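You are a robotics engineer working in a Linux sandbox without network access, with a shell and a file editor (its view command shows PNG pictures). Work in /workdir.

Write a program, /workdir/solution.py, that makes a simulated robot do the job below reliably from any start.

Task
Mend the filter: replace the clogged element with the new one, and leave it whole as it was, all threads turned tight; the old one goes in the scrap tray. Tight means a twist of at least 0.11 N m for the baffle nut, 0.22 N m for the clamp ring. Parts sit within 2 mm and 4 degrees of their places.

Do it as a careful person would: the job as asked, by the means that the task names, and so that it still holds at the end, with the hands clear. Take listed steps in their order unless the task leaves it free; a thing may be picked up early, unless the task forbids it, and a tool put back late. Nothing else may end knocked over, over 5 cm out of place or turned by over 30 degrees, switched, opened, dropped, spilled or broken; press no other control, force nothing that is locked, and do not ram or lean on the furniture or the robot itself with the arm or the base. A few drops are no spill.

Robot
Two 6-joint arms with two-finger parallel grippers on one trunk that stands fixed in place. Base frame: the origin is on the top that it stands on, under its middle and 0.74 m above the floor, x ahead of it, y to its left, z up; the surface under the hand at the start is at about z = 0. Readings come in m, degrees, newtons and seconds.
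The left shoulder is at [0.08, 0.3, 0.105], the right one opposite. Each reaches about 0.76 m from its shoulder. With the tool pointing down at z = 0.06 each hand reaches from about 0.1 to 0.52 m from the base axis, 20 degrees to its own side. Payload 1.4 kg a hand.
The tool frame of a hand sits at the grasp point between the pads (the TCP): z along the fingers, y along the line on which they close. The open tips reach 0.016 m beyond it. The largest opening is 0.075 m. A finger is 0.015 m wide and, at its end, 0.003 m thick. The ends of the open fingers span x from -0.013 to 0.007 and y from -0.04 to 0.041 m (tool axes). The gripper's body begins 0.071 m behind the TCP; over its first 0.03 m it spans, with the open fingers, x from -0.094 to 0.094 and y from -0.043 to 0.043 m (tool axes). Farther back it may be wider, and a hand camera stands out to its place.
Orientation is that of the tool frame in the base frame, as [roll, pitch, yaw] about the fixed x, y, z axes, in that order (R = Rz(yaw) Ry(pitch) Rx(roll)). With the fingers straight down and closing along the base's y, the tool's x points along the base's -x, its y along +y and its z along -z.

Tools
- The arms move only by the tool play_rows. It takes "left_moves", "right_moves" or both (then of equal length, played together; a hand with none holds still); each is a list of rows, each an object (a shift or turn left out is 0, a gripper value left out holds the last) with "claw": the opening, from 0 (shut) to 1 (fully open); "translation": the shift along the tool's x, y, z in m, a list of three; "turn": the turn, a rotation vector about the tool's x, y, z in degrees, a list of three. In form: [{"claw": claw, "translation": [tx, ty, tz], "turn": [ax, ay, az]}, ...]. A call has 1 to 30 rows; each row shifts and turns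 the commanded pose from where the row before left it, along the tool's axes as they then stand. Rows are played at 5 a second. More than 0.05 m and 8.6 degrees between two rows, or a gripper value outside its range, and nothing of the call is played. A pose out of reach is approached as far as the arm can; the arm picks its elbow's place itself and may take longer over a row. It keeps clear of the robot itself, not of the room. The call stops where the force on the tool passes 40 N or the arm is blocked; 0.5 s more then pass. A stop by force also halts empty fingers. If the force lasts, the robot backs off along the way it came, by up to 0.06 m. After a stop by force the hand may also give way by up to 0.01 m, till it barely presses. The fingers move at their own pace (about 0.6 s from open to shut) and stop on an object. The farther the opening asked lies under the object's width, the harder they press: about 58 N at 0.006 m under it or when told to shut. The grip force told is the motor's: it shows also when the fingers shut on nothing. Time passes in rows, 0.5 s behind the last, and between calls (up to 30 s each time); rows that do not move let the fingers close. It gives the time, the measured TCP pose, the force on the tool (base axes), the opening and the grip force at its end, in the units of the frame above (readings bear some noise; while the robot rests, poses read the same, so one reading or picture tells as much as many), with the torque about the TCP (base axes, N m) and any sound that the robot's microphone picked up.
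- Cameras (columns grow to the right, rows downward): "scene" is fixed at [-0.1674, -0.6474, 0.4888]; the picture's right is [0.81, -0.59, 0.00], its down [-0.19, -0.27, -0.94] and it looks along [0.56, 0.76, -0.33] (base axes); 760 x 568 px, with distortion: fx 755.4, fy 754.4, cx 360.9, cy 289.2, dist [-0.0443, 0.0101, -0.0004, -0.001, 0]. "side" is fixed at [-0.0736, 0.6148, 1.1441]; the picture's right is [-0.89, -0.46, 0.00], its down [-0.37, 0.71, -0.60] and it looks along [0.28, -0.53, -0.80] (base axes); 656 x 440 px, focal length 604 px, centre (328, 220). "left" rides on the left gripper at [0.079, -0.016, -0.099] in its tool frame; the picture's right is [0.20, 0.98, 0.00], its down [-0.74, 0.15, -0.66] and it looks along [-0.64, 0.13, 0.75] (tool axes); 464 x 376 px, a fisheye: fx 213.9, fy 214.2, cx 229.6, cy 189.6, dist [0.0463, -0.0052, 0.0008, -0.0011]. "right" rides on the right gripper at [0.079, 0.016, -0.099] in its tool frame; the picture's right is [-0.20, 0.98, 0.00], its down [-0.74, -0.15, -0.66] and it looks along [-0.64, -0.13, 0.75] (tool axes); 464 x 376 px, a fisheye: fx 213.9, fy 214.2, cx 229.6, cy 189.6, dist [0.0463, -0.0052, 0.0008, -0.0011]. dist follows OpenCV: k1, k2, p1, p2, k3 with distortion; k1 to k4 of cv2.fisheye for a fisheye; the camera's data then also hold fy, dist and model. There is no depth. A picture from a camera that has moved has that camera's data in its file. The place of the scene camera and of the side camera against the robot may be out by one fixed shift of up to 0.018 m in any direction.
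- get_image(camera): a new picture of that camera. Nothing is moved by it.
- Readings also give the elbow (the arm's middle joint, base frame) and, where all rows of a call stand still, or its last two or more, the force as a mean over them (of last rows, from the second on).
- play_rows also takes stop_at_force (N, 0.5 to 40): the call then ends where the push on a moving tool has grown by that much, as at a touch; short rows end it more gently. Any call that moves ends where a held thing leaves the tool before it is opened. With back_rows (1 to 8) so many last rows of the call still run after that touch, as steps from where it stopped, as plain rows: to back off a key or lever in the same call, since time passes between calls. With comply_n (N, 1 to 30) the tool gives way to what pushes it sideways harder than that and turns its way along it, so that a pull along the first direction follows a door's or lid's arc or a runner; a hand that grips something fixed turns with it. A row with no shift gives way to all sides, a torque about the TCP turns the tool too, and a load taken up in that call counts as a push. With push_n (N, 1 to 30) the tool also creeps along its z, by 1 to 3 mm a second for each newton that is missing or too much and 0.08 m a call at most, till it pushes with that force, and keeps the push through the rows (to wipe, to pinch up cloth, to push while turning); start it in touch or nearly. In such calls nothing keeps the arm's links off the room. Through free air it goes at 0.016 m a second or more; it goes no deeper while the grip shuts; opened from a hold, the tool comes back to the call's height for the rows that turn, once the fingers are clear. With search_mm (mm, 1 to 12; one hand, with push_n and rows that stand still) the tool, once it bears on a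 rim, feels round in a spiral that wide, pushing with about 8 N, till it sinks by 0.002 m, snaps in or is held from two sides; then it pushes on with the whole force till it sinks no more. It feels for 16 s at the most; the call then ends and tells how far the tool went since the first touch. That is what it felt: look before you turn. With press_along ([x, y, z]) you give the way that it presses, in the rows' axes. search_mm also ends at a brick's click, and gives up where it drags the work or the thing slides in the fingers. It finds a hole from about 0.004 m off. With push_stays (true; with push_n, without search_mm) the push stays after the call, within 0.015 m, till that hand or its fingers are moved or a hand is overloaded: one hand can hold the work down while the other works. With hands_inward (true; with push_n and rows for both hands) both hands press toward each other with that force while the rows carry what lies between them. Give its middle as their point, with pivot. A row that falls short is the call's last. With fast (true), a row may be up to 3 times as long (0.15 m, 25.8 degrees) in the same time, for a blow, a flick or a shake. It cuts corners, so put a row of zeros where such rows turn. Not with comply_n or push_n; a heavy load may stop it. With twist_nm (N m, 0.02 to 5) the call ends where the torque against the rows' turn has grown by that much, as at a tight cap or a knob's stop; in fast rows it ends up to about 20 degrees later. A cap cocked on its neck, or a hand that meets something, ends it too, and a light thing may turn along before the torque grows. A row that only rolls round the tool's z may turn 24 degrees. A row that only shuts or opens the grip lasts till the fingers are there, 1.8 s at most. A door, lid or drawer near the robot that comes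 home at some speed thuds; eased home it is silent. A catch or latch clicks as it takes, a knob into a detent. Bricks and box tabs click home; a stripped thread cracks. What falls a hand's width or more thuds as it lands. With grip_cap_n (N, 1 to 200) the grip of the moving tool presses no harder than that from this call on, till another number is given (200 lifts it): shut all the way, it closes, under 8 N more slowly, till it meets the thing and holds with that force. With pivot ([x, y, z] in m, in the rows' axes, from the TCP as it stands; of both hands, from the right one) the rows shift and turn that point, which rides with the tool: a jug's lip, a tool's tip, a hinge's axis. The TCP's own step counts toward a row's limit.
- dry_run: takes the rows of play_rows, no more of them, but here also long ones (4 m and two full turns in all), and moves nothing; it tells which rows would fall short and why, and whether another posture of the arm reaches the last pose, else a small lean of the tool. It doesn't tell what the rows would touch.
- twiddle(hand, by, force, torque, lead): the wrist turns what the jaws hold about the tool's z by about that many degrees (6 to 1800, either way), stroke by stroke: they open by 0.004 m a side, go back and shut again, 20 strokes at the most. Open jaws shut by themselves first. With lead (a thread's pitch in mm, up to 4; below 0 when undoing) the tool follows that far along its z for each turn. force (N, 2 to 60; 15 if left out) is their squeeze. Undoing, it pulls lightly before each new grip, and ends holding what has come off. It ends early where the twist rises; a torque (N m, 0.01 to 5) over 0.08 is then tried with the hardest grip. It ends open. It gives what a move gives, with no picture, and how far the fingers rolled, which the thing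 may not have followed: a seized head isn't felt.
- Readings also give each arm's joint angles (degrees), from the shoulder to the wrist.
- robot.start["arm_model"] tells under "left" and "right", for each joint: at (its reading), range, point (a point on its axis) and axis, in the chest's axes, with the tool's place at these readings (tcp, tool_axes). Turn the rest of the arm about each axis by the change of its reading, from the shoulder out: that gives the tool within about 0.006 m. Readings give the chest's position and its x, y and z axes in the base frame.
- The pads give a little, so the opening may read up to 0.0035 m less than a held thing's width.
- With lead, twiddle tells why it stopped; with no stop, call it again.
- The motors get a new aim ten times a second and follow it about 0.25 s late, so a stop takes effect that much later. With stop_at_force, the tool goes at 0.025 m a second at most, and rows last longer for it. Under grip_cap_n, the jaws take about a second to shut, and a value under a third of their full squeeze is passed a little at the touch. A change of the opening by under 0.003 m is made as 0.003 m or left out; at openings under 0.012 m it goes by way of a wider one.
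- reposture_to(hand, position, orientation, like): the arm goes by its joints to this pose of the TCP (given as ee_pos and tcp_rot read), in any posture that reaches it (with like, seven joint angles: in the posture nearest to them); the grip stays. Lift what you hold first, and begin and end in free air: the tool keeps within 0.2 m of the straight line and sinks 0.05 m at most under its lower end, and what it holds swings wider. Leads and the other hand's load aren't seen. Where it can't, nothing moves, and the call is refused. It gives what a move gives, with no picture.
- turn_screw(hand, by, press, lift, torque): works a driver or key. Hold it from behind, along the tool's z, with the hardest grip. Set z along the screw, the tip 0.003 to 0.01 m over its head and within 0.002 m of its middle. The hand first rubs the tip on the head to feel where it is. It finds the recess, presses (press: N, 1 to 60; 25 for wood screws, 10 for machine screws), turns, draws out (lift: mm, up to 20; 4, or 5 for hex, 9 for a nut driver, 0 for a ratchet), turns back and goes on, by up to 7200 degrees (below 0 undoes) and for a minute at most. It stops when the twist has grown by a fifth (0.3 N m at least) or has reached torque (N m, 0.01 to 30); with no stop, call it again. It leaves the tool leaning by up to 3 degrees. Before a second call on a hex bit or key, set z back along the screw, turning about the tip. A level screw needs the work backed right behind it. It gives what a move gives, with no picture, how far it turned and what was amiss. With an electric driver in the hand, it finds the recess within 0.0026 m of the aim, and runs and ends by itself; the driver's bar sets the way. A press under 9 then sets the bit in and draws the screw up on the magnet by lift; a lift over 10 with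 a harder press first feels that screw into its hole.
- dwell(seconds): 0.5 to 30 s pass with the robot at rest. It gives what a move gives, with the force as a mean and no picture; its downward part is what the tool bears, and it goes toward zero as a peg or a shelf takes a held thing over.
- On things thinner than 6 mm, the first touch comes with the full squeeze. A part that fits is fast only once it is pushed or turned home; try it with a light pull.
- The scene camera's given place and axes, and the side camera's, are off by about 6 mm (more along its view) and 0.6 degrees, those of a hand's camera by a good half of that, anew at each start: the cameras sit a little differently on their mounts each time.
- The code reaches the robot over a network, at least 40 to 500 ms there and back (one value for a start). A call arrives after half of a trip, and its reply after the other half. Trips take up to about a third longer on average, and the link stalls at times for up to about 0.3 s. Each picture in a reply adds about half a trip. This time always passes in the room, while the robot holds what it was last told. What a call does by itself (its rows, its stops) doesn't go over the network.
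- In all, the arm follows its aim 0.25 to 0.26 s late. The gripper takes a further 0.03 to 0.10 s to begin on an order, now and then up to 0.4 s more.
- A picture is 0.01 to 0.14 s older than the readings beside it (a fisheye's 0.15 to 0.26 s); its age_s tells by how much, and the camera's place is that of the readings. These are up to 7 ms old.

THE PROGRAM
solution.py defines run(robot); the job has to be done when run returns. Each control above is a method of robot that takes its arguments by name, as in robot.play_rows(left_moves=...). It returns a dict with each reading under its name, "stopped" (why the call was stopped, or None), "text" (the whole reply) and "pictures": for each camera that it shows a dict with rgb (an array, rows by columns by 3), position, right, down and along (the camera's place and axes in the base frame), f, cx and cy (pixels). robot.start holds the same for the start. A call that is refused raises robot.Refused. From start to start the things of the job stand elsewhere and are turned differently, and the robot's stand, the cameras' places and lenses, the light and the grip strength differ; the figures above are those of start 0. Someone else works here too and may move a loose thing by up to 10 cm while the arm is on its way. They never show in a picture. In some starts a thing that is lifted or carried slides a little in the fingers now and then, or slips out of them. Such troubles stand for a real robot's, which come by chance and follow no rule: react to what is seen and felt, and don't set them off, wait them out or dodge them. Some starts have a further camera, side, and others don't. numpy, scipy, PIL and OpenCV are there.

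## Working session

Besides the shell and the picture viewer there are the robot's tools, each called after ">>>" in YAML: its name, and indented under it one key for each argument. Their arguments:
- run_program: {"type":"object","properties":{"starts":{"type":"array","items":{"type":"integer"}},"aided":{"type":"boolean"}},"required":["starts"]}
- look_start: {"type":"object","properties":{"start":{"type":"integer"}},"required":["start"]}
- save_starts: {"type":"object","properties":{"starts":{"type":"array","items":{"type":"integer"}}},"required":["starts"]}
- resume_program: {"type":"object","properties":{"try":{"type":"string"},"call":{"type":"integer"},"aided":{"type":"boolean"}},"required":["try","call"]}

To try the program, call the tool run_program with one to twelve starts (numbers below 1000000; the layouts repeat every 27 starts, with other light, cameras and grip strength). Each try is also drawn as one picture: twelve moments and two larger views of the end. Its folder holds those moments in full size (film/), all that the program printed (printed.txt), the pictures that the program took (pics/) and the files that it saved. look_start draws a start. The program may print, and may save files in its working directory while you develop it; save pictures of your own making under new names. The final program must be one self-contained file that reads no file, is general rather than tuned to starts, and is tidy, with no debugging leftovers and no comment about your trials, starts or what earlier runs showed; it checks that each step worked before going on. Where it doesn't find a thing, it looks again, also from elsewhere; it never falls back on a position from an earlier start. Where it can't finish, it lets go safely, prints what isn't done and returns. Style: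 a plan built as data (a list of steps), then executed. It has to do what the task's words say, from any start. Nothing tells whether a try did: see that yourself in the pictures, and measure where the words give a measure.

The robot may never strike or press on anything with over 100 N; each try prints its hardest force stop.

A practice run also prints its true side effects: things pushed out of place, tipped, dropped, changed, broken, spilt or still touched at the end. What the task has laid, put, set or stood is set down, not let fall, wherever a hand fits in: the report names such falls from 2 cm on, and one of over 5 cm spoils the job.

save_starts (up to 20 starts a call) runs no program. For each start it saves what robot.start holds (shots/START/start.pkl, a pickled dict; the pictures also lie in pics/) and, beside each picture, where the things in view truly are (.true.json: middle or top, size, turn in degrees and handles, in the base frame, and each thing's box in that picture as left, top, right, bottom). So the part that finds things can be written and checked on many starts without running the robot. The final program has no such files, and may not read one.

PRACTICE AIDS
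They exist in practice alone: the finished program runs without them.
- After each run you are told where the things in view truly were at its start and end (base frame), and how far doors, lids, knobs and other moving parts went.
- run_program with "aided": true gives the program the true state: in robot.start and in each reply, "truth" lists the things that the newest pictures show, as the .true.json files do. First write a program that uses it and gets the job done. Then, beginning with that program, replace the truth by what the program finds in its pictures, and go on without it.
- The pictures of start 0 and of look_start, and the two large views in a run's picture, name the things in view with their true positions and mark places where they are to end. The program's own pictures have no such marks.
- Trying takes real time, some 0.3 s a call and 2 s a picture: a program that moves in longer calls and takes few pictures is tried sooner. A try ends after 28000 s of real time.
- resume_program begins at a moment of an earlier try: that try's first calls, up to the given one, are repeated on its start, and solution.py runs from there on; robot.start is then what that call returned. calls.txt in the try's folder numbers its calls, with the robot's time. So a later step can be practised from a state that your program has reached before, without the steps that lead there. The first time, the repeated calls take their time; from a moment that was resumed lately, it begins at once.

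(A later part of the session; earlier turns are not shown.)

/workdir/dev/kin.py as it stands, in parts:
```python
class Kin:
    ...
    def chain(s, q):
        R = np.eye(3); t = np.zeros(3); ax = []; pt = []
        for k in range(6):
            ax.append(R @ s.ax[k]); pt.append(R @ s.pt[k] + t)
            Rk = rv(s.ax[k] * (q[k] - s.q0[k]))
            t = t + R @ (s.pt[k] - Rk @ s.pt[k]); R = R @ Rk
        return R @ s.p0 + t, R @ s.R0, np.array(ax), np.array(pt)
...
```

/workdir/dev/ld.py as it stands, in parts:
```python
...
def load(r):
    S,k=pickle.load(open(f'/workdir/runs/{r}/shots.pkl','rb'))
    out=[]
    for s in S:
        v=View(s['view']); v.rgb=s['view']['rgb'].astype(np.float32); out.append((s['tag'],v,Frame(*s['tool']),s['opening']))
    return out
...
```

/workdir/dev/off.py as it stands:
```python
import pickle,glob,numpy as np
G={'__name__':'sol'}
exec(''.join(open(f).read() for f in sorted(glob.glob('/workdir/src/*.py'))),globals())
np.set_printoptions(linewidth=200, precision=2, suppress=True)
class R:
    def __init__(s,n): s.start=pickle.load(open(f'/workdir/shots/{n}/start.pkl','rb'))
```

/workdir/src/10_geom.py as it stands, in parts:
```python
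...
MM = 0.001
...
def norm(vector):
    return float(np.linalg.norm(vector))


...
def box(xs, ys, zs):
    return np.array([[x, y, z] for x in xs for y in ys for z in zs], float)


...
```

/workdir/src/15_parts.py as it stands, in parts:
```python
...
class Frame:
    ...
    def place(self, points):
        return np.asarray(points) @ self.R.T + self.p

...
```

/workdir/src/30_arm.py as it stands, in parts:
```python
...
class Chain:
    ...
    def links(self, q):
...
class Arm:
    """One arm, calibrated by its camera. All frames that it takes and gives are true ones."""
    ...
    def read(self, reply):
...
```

```bash
cd /workdir; cat > /tmp/t.py <<'E'
exec(open('/workdir/dev/off.py').read())
L=pickle.load(open('runs/021_start0/log.pkl','rb'))
k=-1
for i,(tag,c,m,g,e,t) in enumerate(L):
    if tag=='line': k+=1
    if k<5 or k in(13,14): print(k,tag.ljust(7),'err',e*1e3,'lag',c-m,'miss',m-g)
import collections
D=collections.defaultdict(list); k=-1
for i,(tag,c,m,g,e,t) in enumerate(L):
    if tag=='line': k+=1; j=0; D['line%d'%(k%2)].append(e)
    if tag=='dwell': D['dwell%d'%(k%2)].append(e); D['creep'].append(e-L[i-1][4])
    if tag=='tdwell': j+=1; D['trim lead%d n%d'%(k%3,j)].append(e);D['tcreep'].append(e-L[i-1][4])
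for k in sorted(D): print(k,np.sqrt(np.mean(np.square(D[k]),0))*1e3)
E
python3 /tmp/t.py
```

```text
0 line    err [ 0.65  0.59 -0.03] lag [ 0.49  0.61  0.95 -0.81 -0.64  0.97] miss [ 0.05  0.22 -0.01 -0.05 -0.39  0.1 ]
0 dwell   err [ 0.73  0.83 -1.04] lag [ 0.45  0.57  0.75 -0.58 -0.66  0.84] miss [ 0.08  0.26  0.19 -0.28 -0.37  0.23]
0 dwell2  err [ 0.54  0.94 -1.3 ] lag [ 0.42  0.61  0.67 -0.54 -0.66  0.81] miss [ 0.11  0.22  0.27 -0.33 -0.37  0.26]
0 trim    err [0.05 0.29 0.44] lag [ 0.46 -1.02 -1.24  0.97  1.07 -0.73] miss [ 0.07 -0.33  0.1  -0.17 -0.02 -0.23]
0 tdwell  err [-0.19 -0.71  1.27] lag [ 0.42 -0.79 -1.18  0.86  0.77 -0.65] miss [ 0.11 -0.55  0.04 -0.06  0.28 -0.31]
0 trim    err [-0.85 -0.44 -0.29] lag [ 0.43  0.79 -1.22  0.7  -0.98  1.03] miss [ 0.1   0.04  0.08  0.1  -0.09  0.04]
0 tdwell  err [-1.24  0.08 -1.13] lag [ 0.43  0.54 -1.25  0.63 -0.81  0.9 ] miss [ 0.11  0.29  0.11  0.17 -0.26  0.17]
0 trim    err [0.59 0.35 0.03] lag [ 0.43 -1.21 -1.07 -0.67  1.03 -0.96] miss [ 0.1  -0.14 -0.07 -0.19  0.02  0.  ]
0 tdwell  err [1.07 0.67 0.63] lag [ 0.35 -1.01 -1.1  -0.52  0.97 -1.02] miss [ 0.19 -0.33 -0.04 -0.35  0.08  0.06]
1 line    err [-1.09 -0.82 -0.52] lag [ 0.4   0.64  0.78 -1.14  0.71 -0.87] miss [ 0.17  0.19  0.16  0.27  0.29 -0.09]
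1 dwell   err [ 1.07  0.14 -0.97] lag [ 0.41  0.68  0.72 -0.5   0.73 -0.78] miss [ 0.17  0.15  0.22 -0.36  0.27 -0.17]
1 dwell2  err [ 0.89  0.12 -1.15] lag [ 0.39  0.6   0.74 -0.55  0.71 -0.8 ] miss [ 0.19  0.23  0.2  -0.31  0.29 -0.16]
1 trim    err [ 0.43 -0.23 -0.56] lag [ 0.43 -1.33 -1.04  0.82 -0.99 -0.56] miss [ 0.14  0.09 -0.   -0.11  0.02 -0.4 ]
1 tdwell  err [ 0.45 -0.2  -0.38] lag [ 0.42 -1.25 -1.03  0.83 -0.98 -0.57] miss [ 0.15  0.   -0.01 -0.12  0.01 -0.39]
1 trim    err [-0.65 -0.27 -0.25] lag [ 0.4  -1.25 -0.99  0.58 -0.85  1.15] miss [ 0.18  0.01 -0.06  0.14 -0.12 -0.17]
1 tdwell  err [-0.79 -0.03 -0.17] lag [ 0.44 -1.28 -0.94  0.53 -0.75  1.19] miss [ 0.14  0.03 -0.1   0.18 -0.22 -0.21]
1 trim    err [-0.31  0.17 -0.12] lag [ 0.44 -1.17 -1.04 -0.8   0.87  0.98] miss [ 0.13 -0.07 -0.01  0.02  0.08 -0.01]
1 tdwell  err [-0.34  0.16 -0.11] lag [ 0.43 -1.2  -0.99 -0.82  0.87  0.97] miss [ 0.14 -0.04 -0.06  0.04  0.09  0.  ]
2 line    err [ 0.33 -0.24 -0.74] lag [-0.25  1.13  0.47 -0.44 -0.73  0.82] miss [-0.36 -0.3   0.47 -0.42 -0.29  0.25]
2 dwell   err [ 0.06 -0.24 -1.77] lag [-0.27  0.75  0.42 -0.47 -0.71  0.77] miss [-0.33  0.08  0.52 -0.4  -0.31  0.3 ]
2 dwell2  err [-0.04 -0.24 -2.01] lag [-0.22  0.68  0.44 -0.5  -0.65  0.81] miss [-0.38  0.16  0.5  -0.37 -0.37  0.26]
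2 trim    err [-0.99 -0.6  -1.6 ] lag [ 0.47 -1.26 -1.22  0.7   0.8  -0.9 ] miss [ 0.01  0.12  0.26 -0.07  0.06  0.13]
2 tdwell  err [-1.31 -0.93 -1.48] lag [ 0.45 -1.22 -1.2   0.6   0.71 -0.92] miss [0.03 0.07 0.25 0.03 0.15 0.15]
2 trim    err [-1.33 -0.94 -1.44] lag [ 0.46 -1.24 -1.16  0.58  0.71 -0.91] miss [0.02 0.09 0.21 0.05 0.15 0.14]
2 tdwell  err [-1.2  -0.89 -1.36] lag [ 0.42 -1.18 -1.16  0.61  0.66 -0.95] miss [0.06 0.04 0.21 0.02 0.21 0.18]
2 trim    err [-1.18 -0.88 -1.25] lag [ 0.41 -1.19 -1.13  0.58  0.67 -0.85] miss [0.07 0.05 0.18 0.05 0.19 0.08]
2 tdwell  err [-1.03 -0.81 -1.11] lag [ 0.43 -1.18 -1.1   0.59  0.76 -0.83] miss [0.05 0.04 0.15 0.04 0.1  0.06]
3 line    err [-1.4   0.03 -0.35] lag [ 0.39  0.84  0.67 -1.02 -0.81 -0.63] miss [ 0.14 -0.02  0.27  0.15 -0.25 -0.25]
3 dwell   err [ 0.92  0.69 -0.77] lag [ 0.32  0.77  0.66 -0.43 -0.89 -0.68] miss [ 0.2   0.05  0.28 -0.44 -0.18 -0.21]
3 dwell2  err [ 0.78  0.66 -0.99] lag [ 0.34  0.71  0.68 -0.47 -0.85 -0.66] miss [ 0.19  0.12  0.26 -0.39 -0.21 -0.22]
3 trim    err [ 0.12  0.3  -0.79] lag [ 0.43  0.71 -1.3   0.99  0.94  1.09] miss [ 0.1   0.12  0.16 -0.19  0.11 -0.02]
3 tdwell  err [-0.05  0.01 -0.75] lag [ 0.39  0.71 -1.26  0.93  0.84  1.05] miss [ 0.14  0.12  0.13 -0.13  0.21  0.02]
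3 trim    err [-0.09 -0.   -0.77] lag [ 0.39  0.69 -1.22  0.91  0.84  1.05] miss [ 0.13  0.14  0.09 -0.11  0.21  0.02]
3 tdwell  err [-0.11  0.   -0.8 ] lag [ 0.37  0.66 -1.18  0.89  0.84  1.03] miss [ 0.15  0.16  0.04 -0.09  0.21  0.04]
3 trim    err [-0.89 -0.09 -0.35] lag [ 0.38 -1.35 -1.12  0.68  0.81  0.85] miss [ 0.14  0.01 -0.02  0.12  0.24  0.22]
3 tdwell  err [-0.74 -0.1   0.31] lag [ 0.48 -1.26 -1.01  0.59  0.87  0.84] miss [ 0.05 -0.09 -0.13  0.2   0.18  0.23]
4 line    err [0.39 1.13 0.56] lag [ 0.37  0.66  1.06 -0.93 -0.63 -0.53] miss [ 0.21  0.17 -0.12  0.07 -0.44 -0.42]
4 dwell   err [ 0.29  1.31 -0.25] lag [ 0.32  0.66  0.88 -0.75 -0.63 -0.58] miss [ 0.25  0.17  0.06 -0.12 -0.43 -0.38]
4 dwell2  err [ 0.19  1.31 -0.48] lag [ 0.31  0.67  0.82 -0.7  -0.64 -0.58] miss [ 0.26  0.16  0.12 -0.16 -0.43 -0.37]
4 trim    err [-1.68 -0.36 -1.4 ] lag [-0.32 -1.28  0.5   0.66  1.08  1.04] miss [-0.23  0.04  0.44  0.05 -0.12 -0.06]
4 tdwell  err [-1.89 -0.82 -1.41] lag [-0.28 -1.35  0.56  0.56  0.97  0.88] miss [-0.27  0.1   0.38  0.16 -0.01  0.1 ]
4 trim    err [-1.07 -0.16 -1.39] lag [ 0.43 -1.31 -1.39 -0.71  0.92  0.82] miss [ 0.09  0.06  0.34 -0.07  0.03  0.16]
4 tdwell  err [-0.69  0.28 -1.09] lag [ 0.35 -1.16 -1.34 -0.61  0.88  0.74] miss [ 0.18 -0.09  0.3  -0.17  0.08  0.24]
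4 trim    err [-1.13  0.02 -0.05] lag [ 0.41 -0.9  -1.29  0.76  0.9  -0.84] miss [ 0.12 -0.35  0.24 -0.05  0.06 -0.02]
4 tdwell  err [-1.    0.06  0.25] lag [ 0.4  -0.8  -1.33  0.81  0.88 -0.85] miss [ 0.13 -0.44  0.29 -0.1   0.07 -0.02]
13 line    err [-1.17  0.15 -0.16] lag [ 0.33  0.7   0.81 -1.12 -0.83  0.92] miss [ 0.18  0.12  0.13  0.25 -0.17  0.15]
13 dwell   err [ 0.45  0.38 -0.87] lag [ 0.39  0.62  0.76 -0.67 -0.84  0.99] miss [ 0.13  0.2   0.18 -0.2  -0.16  0.08]
13 trim    err [-0.28  0.61 -0.59] lag [ 0.42 -1.37  0.79  0.74 -0.7   1.02] miss [ 0.09  0.13  0.15 -0.03 -0.3   0.05]
13 tdwell  err [-0.37  0.6  -0.58] lag [ 0.42 -1.33  0.75  0.74 -0.71  1.01] miss [ 0.1   0.09  0.19 -0.03 -0.3   0.06]
13 trim    err [-0.39  0.49 -0.18] lag [ 0.42 -1.22 -1.09  0.69  0.96  1.04] miss [ 0.09 -0.02  0.04  0.02 -0.01  0.03]
13 tdwell  err [-0.57  0.22 -0.14] lag [ 0.38 -1.23 -1.05  0.63  0.86  1.  ] miss [ 0.13 -0.02  0.01  0.09  0.09  0.07]
13 trim    err [-0.24  0.18 -0.15] lag [ 0.38 -1.22 -1.03 -0.8   0.83  0.99] miss [ 0.14 -0.02 -0.02  0.02  0.13  0.07]
13 tdwell  err [ 0.03  0.14 -0.11] lag [ 0.34 -1.18 -1.04 -0.73  0.79  0.96] miss [ 0.18 -0.06 -0.01 -0.04  0.17  0.1 ]
14 line    err [-0.01 -1.32 -0.55] lag [ 0.55  1.01  0.56 -0.69  0.65  1.02] miss [ 0.02 -0.18  0.38 -0.17  0.4   0.05]
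14 dwell   err [ 0.88 -1.01 -0.64] lag [ 0.59  0.99  0.57 -0.47  0.66  1.07] miss [-0.02 -0.16  0.37 -0.39  0.39 -0.  ]
14 trim    err [-0.87 -1.35 -0.64] lag [ 0.48  0.64 -1.2   0.56 -0.93  0.91] miss [ 0.   -0.01  0.25  0.07  0.06  0.16]
14 tdwell  err [-1.28 -0.85 -0.71] lag [ 0.41  0.56 -1.07  0.47 -0.81  0.84] miss [ 0.07  0.06  0.12  0.16 -0.07  0.23]
14 trim    err [-0.83 -0.26 -0.72] lag [ 0.47  0.6  -1.12 -0.68 -0.62 -0.64] miss [ 0.01  0.02  0.17 -0.02 -0.26 -0.13]
14 tdwell  err [-0.58 -0.07 -0.66] lag [ 0.5   0.65 -1.12 -0.59 -0.55 -0.51] miss [-0.02 -0.02  0.16 -0.1  -0.32 -0.26]
14 trim    err [-0.92 -0.23 -0.61] lag [ 0.48  0.64 -1.09  0.63  0.99  1.03] miss [-0.   -0.01  0.14 -0.   -0.13 -0.15]
14 tdwell  err [-0.84 -0.27 -0.57] lag [ 0.4   0.66 -1.08  0.64  0.85  0.96] miss [ 0.08 -0.04  0.13 -0.01  0.02 -0.08]
creep [1.5  0.61 0.73]
dwell0 [0.79 0.84 1.12]
dwell1 [0.83 0.52 1.15]
line0 [0.47 0.8  0.69]
line1 [1.35 0.92 0.94]
tcreep [0.34 0.3  0.31]
trim lead0 n1 [0.66 0.68 0.9 ]
trim lead0 n2 [0.73 0.53 0.94]
trim lead0 n3 [0.7  0.56 0.68]
trim lead1 n1 [0.98 0.52 0.99]
trim lead1 n2 [0.81 0.41 0.79]
trim lead1 n3 [0.41 0.39 0.36]
trim lead2 n1 [0.78 0.69 0.81]
trim lead2 n2 [0.59 0.6  0.64]
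trim lead2 n3 [0.67 0.53 0.64]
```

```bash
cd /workdir
cat > /tmp/t.py <<'E'
exec(open('/workdir/dev/off.py').read())
import re
a=Arm(R(0),'right')
D=pickle.load(open('runs/021_start0/dry.pkl','rb'))
def seg(P,A,B):
    t=np.clip((P-A)@(B-A)/((B-A)@(B-A)),0,1); return np.linalg.norm(P-A-t[:,None]*(B-A),axis=1)
palm=box(np.linspace(-94,12,6),np.linspace(-55,55,5),[-62,-95])*MM
rows=[]
for q,t in D:
    T,ax,pts=a.chain.links(q)
    cam=T.place(np.array([[.084,.016,-.106]])); P=T.place(palm); body=T.place(box([-44],[0],[-110,-150,-190])*MM)
    sh=a.shoulder
    rows.append(('ok ' if 'every' in t else 'NO ', seg(cam,sh,sh+[0,0,.11]).min(), seg(cam,pts[1],pts[2]).min(), seg(P,sh,sh+[0,0,.11]).min(), seg(P,pts[1],pts[2]).min(), seg(body,pts[1],pts[2]).min(), seg(cam,pts[2],pts[3]).min(), seg(np.vstack([P,cam]),np.array([-.03,0,0]),np.array([-.1,0,.4])).min(), q[2], re.sub(r'.*row 1: ','',t)[:60]))
for r in sorted(rows,key=lambda r:min(r[1],r[2])):
    if r[0]=='NO ' or min(r[1:3])<.11 or r[7]<.08: print(r[0],(np.array(r[1:8])*1e3).round(),round(r[8]),r[9] if r[0]=='NO ' else '')
print(len(D))
E
python3 /tmp/t.py
```

```text
NO  [ 35.  18.  91.  77. 135. 184. 138.] 151 the arm would meet the robot's body; short by 0.121 m and 42
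NO  [ 35.  20. 103.  86. 145. 178. 125.] 148 the arm would meet the robot's body; short by 0.1 m and 30.0
NO  [ 51.  29.  99.  81. 148. 159. 199.] 141 the arm would meet the robot's body; short by 0.052 m and 12
NO  [ 38.  31.  99.  92. 153. 179. 149.] 143 the arm would meet the robot's body; short by 0.1 m and 39.0
NO  [ 48.  32. 117.  99. 154. 179.  94.] 147 the arm would meet the robot's body; short by 0.124 m and 32
NO  [ 35.  49.  56.  36.  86. 173. 151.] 159 the arm would meet the robot's body; short by 0.151 m and 34
NO  [ 42.  38.  67.  56. 125. 171. 296.] 144 the arm would meet the robot's body; short by 0.057 m and 8.
NO  [ 62.  42. 125. 108. 159. 186. 103.] 150 the arm would meet the robot's body; short by 0.141 m and 45
NO  [ 49.  52.  46.  31.  90. 172. 196.] 155 the arm would meet the robot's body; short by 0.113 m and 18
NO  [ 54.  60.  42.  32.  91. 200. 323.] 158 the arm would meet the robot's body; short by 0.101 m and 11
NO  [ 85.  62.  89.  70. 154. 159. 122.] 139 the arm would meet the robot's body; short by 0.052 m and 22
NO  [ 75.  63.  92.  80. 143. 190. 137.] 149 the arm would meet the robot's body; short by 0.031 m and 6.
ok  [ 71.  65. 108.  94. 161. 173. 139.] 139 
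NO  [ 85.  70. 137. 119. 170. 188.  65.] 150 the arm would meet the robot's body; short by 0.18 m and 56.
NO  [ 76.  77. 127. 109. 130. 187. 207.] 162 the arm would meet the robot's body; short by 0.081 m and 22
ok  [ 94.  78. 116. 100. 169. 171. 155.] 140 
ok  [ 96.  79. 153. 135. 191. 185.  54.] 143 
ok  [138.  86. 162. 141. 208. 136.  69.] 120 
NO  [100.  86.  87.  68. 148. 167.  90.] 141 the arm would meet the robot's body; short by 0.066 m and 13
ok  [111.  94. 114.  99. 161. 196. 123.] 150 
ok  [112.  95. 120. 102. 178. 195. 295.] 144 
ok  [113.  95. 183. 166. 216. 184. 128.] 136 
NO  [128.  98. 104.  85. 171. 152. 137.] 132 the arm would meet the robot's body; short by 0.022 m and 4.
ok  [113. 100. 122. 106. 178. 186. 294.] 140 
ok  [117. 101. 174. 155. 186. 187. 312.] 149 
ok  [114. 103. 118. 105. 178. 188. 294.] 139 
ok  [120. 104. 146. 126. 197. 176.  92.] 134 
ok  [176. 105. 202. 169. 233. 128. 206.] 109 
ok  [124. 105. 116.  99. 175. 205. 124.] 144 
ok  [136. 106. 140. 122. 206. 159. 355.] 125 
NO  [118. 107.  85.  67. 146. 175. 142.] 145 the arm would meet the robot's body; short by 0.028 m and 15
ok  [118. 107. 117. 100. 178. 182. 187.] 137 
ok  [125. 108. 155. 138. 212. 190. 187.] 136 
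ok  [136. 116. 151. 134. 210. 169.  56.] 127 
NO  [136. 122.  81.  61. 131. 210. 104.] 148 the arm would meet the robot's body; short by 0.067 m and 33
NO  [148. 139.  81.  64. 139. 184. 105.] 142 the arm would meet the robot's body; short by 0.041 m and 25
NO  [159. 140. 184. 165. 219. 188.  83.] 137 the arm would meet the robot's body; short by 0.006 m and 1.
NO  [149. 141.  56.  37. 107. 191. 279.] 147 the arm would meet the robot's body; short by 0.031 m and 12
NO  [151. 143.  55.  39. 121. 190. 165.] 144 the arm would meet the robot's body; short by 0.047 m and 2.
ok  [181. 145. 197. 176. 246. 163.  75.] 116 
NO  [167. 150. 135. 115. 188. 195.  52.] 144 the arm would meet the robot's body; short by 0.008 m and 1.
NO  [170. 150. 180. 162. 223. 198.  40.] 135 the arm would meet the robot's body; short by 0.023 m and 8.
NO  [195. 151. 257. 223. 261. 160.   4.] 107 the arm would meet the robot's body; short by 0.061 m and 15
NO  [166. 151. 162. 142. 189. 195.  20.] 148 the arm would meet the robot's body; short by 0.045 m and 7.
NO  [259. 155. 294. 220. 254. 127.   5.] 85 the arm would meet the robot's body; short by 0.111 m and 25
NO  [172. 155. 163. 143. 221. 184.   2.] 133 the arm would meet the robot's body; short by 0.052 m and 8.
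NO  [179. 159. 231. 213. 243. 188.  65.] 131 the arm would meet the robot's body; short by 0.025 m and 7.
NO  [235. 163. 230. 184. 255. 143.  22.] 99 the arm would meet the robot's body; short by 0.036 m and 15
NO  [186. 170. 107.  87. 149. 201.  97.] 142 the arm would meet the robot's body; short by 0.069 m and 40
NO  [191. 180.  65.  51. 123. 188. 246.] 141 the arm would meet the robot's body; short by 0.007 m and 4.
NO  [212. 186. 154. 135. 218. 173.  53.] 124 the arm would meet the robot's body; short by 0.006 m and 1.
NO  [217. 188. 202. 178. 249. 177.  14.] 117 the arm would meet the robot's body; short by 0.071 m and 30
NO  [208. 191. 151. 132. 192. 169.  62.] 137 the arm would meet the robot's body; short by 0.008 m and 5.
NO  [216. 196. 157. 139. 210. 180.  43.] 126 the arm would meet the robot's body; short by 0.014 m and 8.
ok  [216. 202. 135. 117. 194. 196.  77.] 131 
NO  [218. 202. 170. 151. 216. 191.  21.] 132 the arm would meet the robot's body; short by 0.045 m and 22
NO  [230. 211. 188. 169. 230. 214.  14.] 125 the arm would meet the robot's body; short by 0.043 m and 19
NO  [234. 216. 192. 173. 240. 207.  17.] 116 the arm would meet the robot's body; short by 0.037 m and 17
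ok  [238. 222. 139. 119. 174. 163.  76.] 143 
NO  [274. 235. 217. 188. 253. 171.  67.] 114 the arm would meet the robot's body; short by 0.032 m and 3.
ok  [281. 263. 202. 182. 244. 207.  58.] 116 
NO  [295. 269. 211. 189. 250. 192.  52.] 112 the arm would meet the robot's body; short by 0.015 m and 1.
NO  [334. 272. 248. 205. 259. 167.  19.] 104 the arm would meet the robot's body; short by 0.069 m and 7.
NO  [310. 290. 196. 176. 234. 197.  64.] 118 the arm would meet the robot's body; short by 0.01 m and 1.0
142
```

```bash
cd /workdir; python3 - <<'E'
import json,glob
for n in range(27):
    T={}
    for f in glob.glob(f'shots/{n}/pics/*.true.json'):
        d=json.load(open(f))
        for t in (d if isinstance(d,list) else d.get('things',d)): T[t['name']]=t
    import pickle
    s=pickle.load(open(f'shots/{n}/start.pkl','rb'))
    g=lambda k:[round(x*1e3) for x in T[k]['centre'][:2]] if k in T else None
    print(n,'F',g('clamp ring'),'new',g('new element'),'tray',g('scrap tray'),T['scrap tray']['yaw'] if 'scrap tray' in T else '','leaf',g('filter leaflet'),T['filter leaflet']['size'] if 'filter leaflet' in T else '',[round(x*1e3) for x in s['left_ee_pos']],[round(x*1e3) for x in s['right_ee_pos']])
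E
```

```text
0 F [260, -50] new [388, -193] tray [177, 148] -95.0 leaf [589, -50] [0.42, 0.193, 0.265] [398, 293, 106] [398, -293, 121]
1 F [260, 100] new [339, -25] tray [270, 277] -96.0 leaf [589, 100] [0.42, 0.193, 0.265] [398, 293, 108] [398, -294, 121]
2 F [260, 0] new [128, 24] tray [241, 210] -63.0 leaf [589, 0] [0.42, 0.193, 0.265] [398, 293, 113] [398, -294, 122]
3 F [260, 0] new [145, -58] tray [185, 177] -101.0 leaf [589, 0] [0.42, 0.193, 0.265] [398, 293, 112] [399, -293, 121]
4 F [260, 50] new [375, 122] tray [311, 309] -101.0 leaf [589, 50] [0.42, 0.193, 0.265] [398, 294, 108] [399, -293, 121]
5 F [260, -50] new [302, -174] tray [245, 244] -74.0 leaf [589, -50] [0.42, 0.193, 0.265] [398, 293, 112] [398, -293, 121]
6 F [210, -50] new [329, -84] tray [198, 204] -108.0 leaf [547, -48] [0.42, 0.193, 0.265] [398, 293, 120] [387, -220, 127]
7 F [260, 100] new [393, 47] tray [265, 334] -76.0 leaf [582, 102] [0.42, 0.193, 0.265] [397, 294, 109] [399, -294, 121]
8 F [210, -50] new [283, -56] tray [170, 135] -81.0 leaf [544, -43] [0.42, 0.193, 0.265] [399, 293, 110] [390, -221, 131]
9 F [160, 100] new [272, 36] tray [264, 360] -108.0 leaf [485, 100] [0.42, 0.193, 0.265] [307, 293, 125] [398, -294, 123]
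10 F [210, 0] new [306, -29] tray [316, 154] -70.0 leaf [539, 0] [0.42, 0.193, 0.265] [398, 292, 105] [399, -294, 121]
11 F [260, -50] new [227, -166] tray [362, 213] -102.0 leaf [589, -50] [0.42, 0.193, 0.265] [398, 294, 113] [398, -293, 121]
12 F [260, -100] new [228, -220] tray [187, 150] -63.0 leaf [589, -100] [0.42, 0.193, 0.265] [398, 293, 113] [398, -293, 121]
13 F [160, 0] new [52, -63] tray [260, 214] -94.0 leaf [489, 0] [0.42, 0.193, 0.265] [398, 293, 115] [398, -294, 123]
14 F [160, 0] new [259, -147] tray [257, 254] -115.0 leaf [481, -1] [0.42, 0.193, 0.265] [398, 293, 116] [398, -293, 123]
15 F [260, 0] new [172, -125] tray [249, 193] -128.0 leaf [589, 0] [0.42, 0.193, 0.265] [399, 293, 112] [398, -293, 121]
16 F [260, 50] new [172, 129] tray [256, 331] -101.0 leaf [589, 50] [0.42, 0.193, 0.265] [398, 294, 113] [398, -293, 121]
17 F [260, 0] new [73, -113] tray [321, 176] -101.0 leaf [589, 0] [0.42, 0.193, 0.265] [398, 292, 111] [399, -294, 121]
18 F [260, -100] new [254, -261] tray [329, 112] -108.0 leaf [589, -100] [0.42, 0.193, 0.265] [398, 293, 113] [399, -294, 122]
19 F [260, 0] new [188, -82] tray [324, 229] -98.0 leaf [589, 0] [0.42, 0.193, 0.265] [399, 293, 114] [398, -295, 122]
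20 F [210, -50] new [301, -194] tray [212, 191] -108.0 leaf [541, -50] [0.42, 0.193, 0.265] [398, 293, 124] [386, -221, 130]
21 F [260, 0] new [207, -168] tray [255, 262] -74.0 leaf [589, 0] [0.42, 0.193, 0.265] [399, 293, 114] [398, -294, 122]
22 F [260, 50] new [217, -105] tray [297, 346] -79.0 leaf [589, 50] [0.42, 0.193, 0.265] [398, 292, 117] [398, -293, 124]
23 F [210, 0] new [255, -118] tray [314, 169] -60.0 leaf [539, 0] [0.42, 0.193, 0.265] [398, 293, 111] [399, -294, 122]
24 F [260, 0] new [269, -206] tray [254, 175] -98.0 leaf [589, 0] [0.42, 0.193, 0.265] [398, 294, 112] [399, -294, 121]
25 F [260, 0] new [53, 103] tray [347, 215] -51.0 leaf [578, -1] [0.42, 0.193, 0.265] [399, 293, 113] [399, -293, 122]
26 F [260, 50] new [373, -48] tray [238, 254] -75.0 leaf [589, 50] [0.42, 0.193, 0.265] [399, 293, 112] [399, -293, 121]
```

```bash
cd /workdir && ls && wc -l src/* dev/*.py
```

```text
__pycache__
dev
mk.sh
pics
runs
shots
solution.py
src
start0
v
   57 src/10_geom.py
   43 src/15_parts.py
  228 src/20_view.py
   47 src/25_things.py
  273 src/30_arm.py
   69 dev/ba.py
   47 dev/base.py
   48 dev/dbg.py
   24 dev/e1.py
   27 dev/e10.py
   24 dev/e11.py
   34 dev/e12.py
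   10 dev/e13.py
   28 dev/e14.py
   21 dev/e2.py
   52 dev/e3.py
   42 dev/e4.py
   22 dev/e5.py
   37 dev/e6.py
   33 dev/e7.py
   28 dev/e8.py
   28 dev/e9.py
   43 dev/fing.py
   28 dev/fitm.py
   28 dev/gauge.py
   29 dev/kin.py
    4 dev/last.py
   15 dev/ld.py
    7 dev/mont.py
    6 dev/off.py
   30 dev/prep.py
    7 dev/shots.py
   33 dev/vis.py
 1452 total
```

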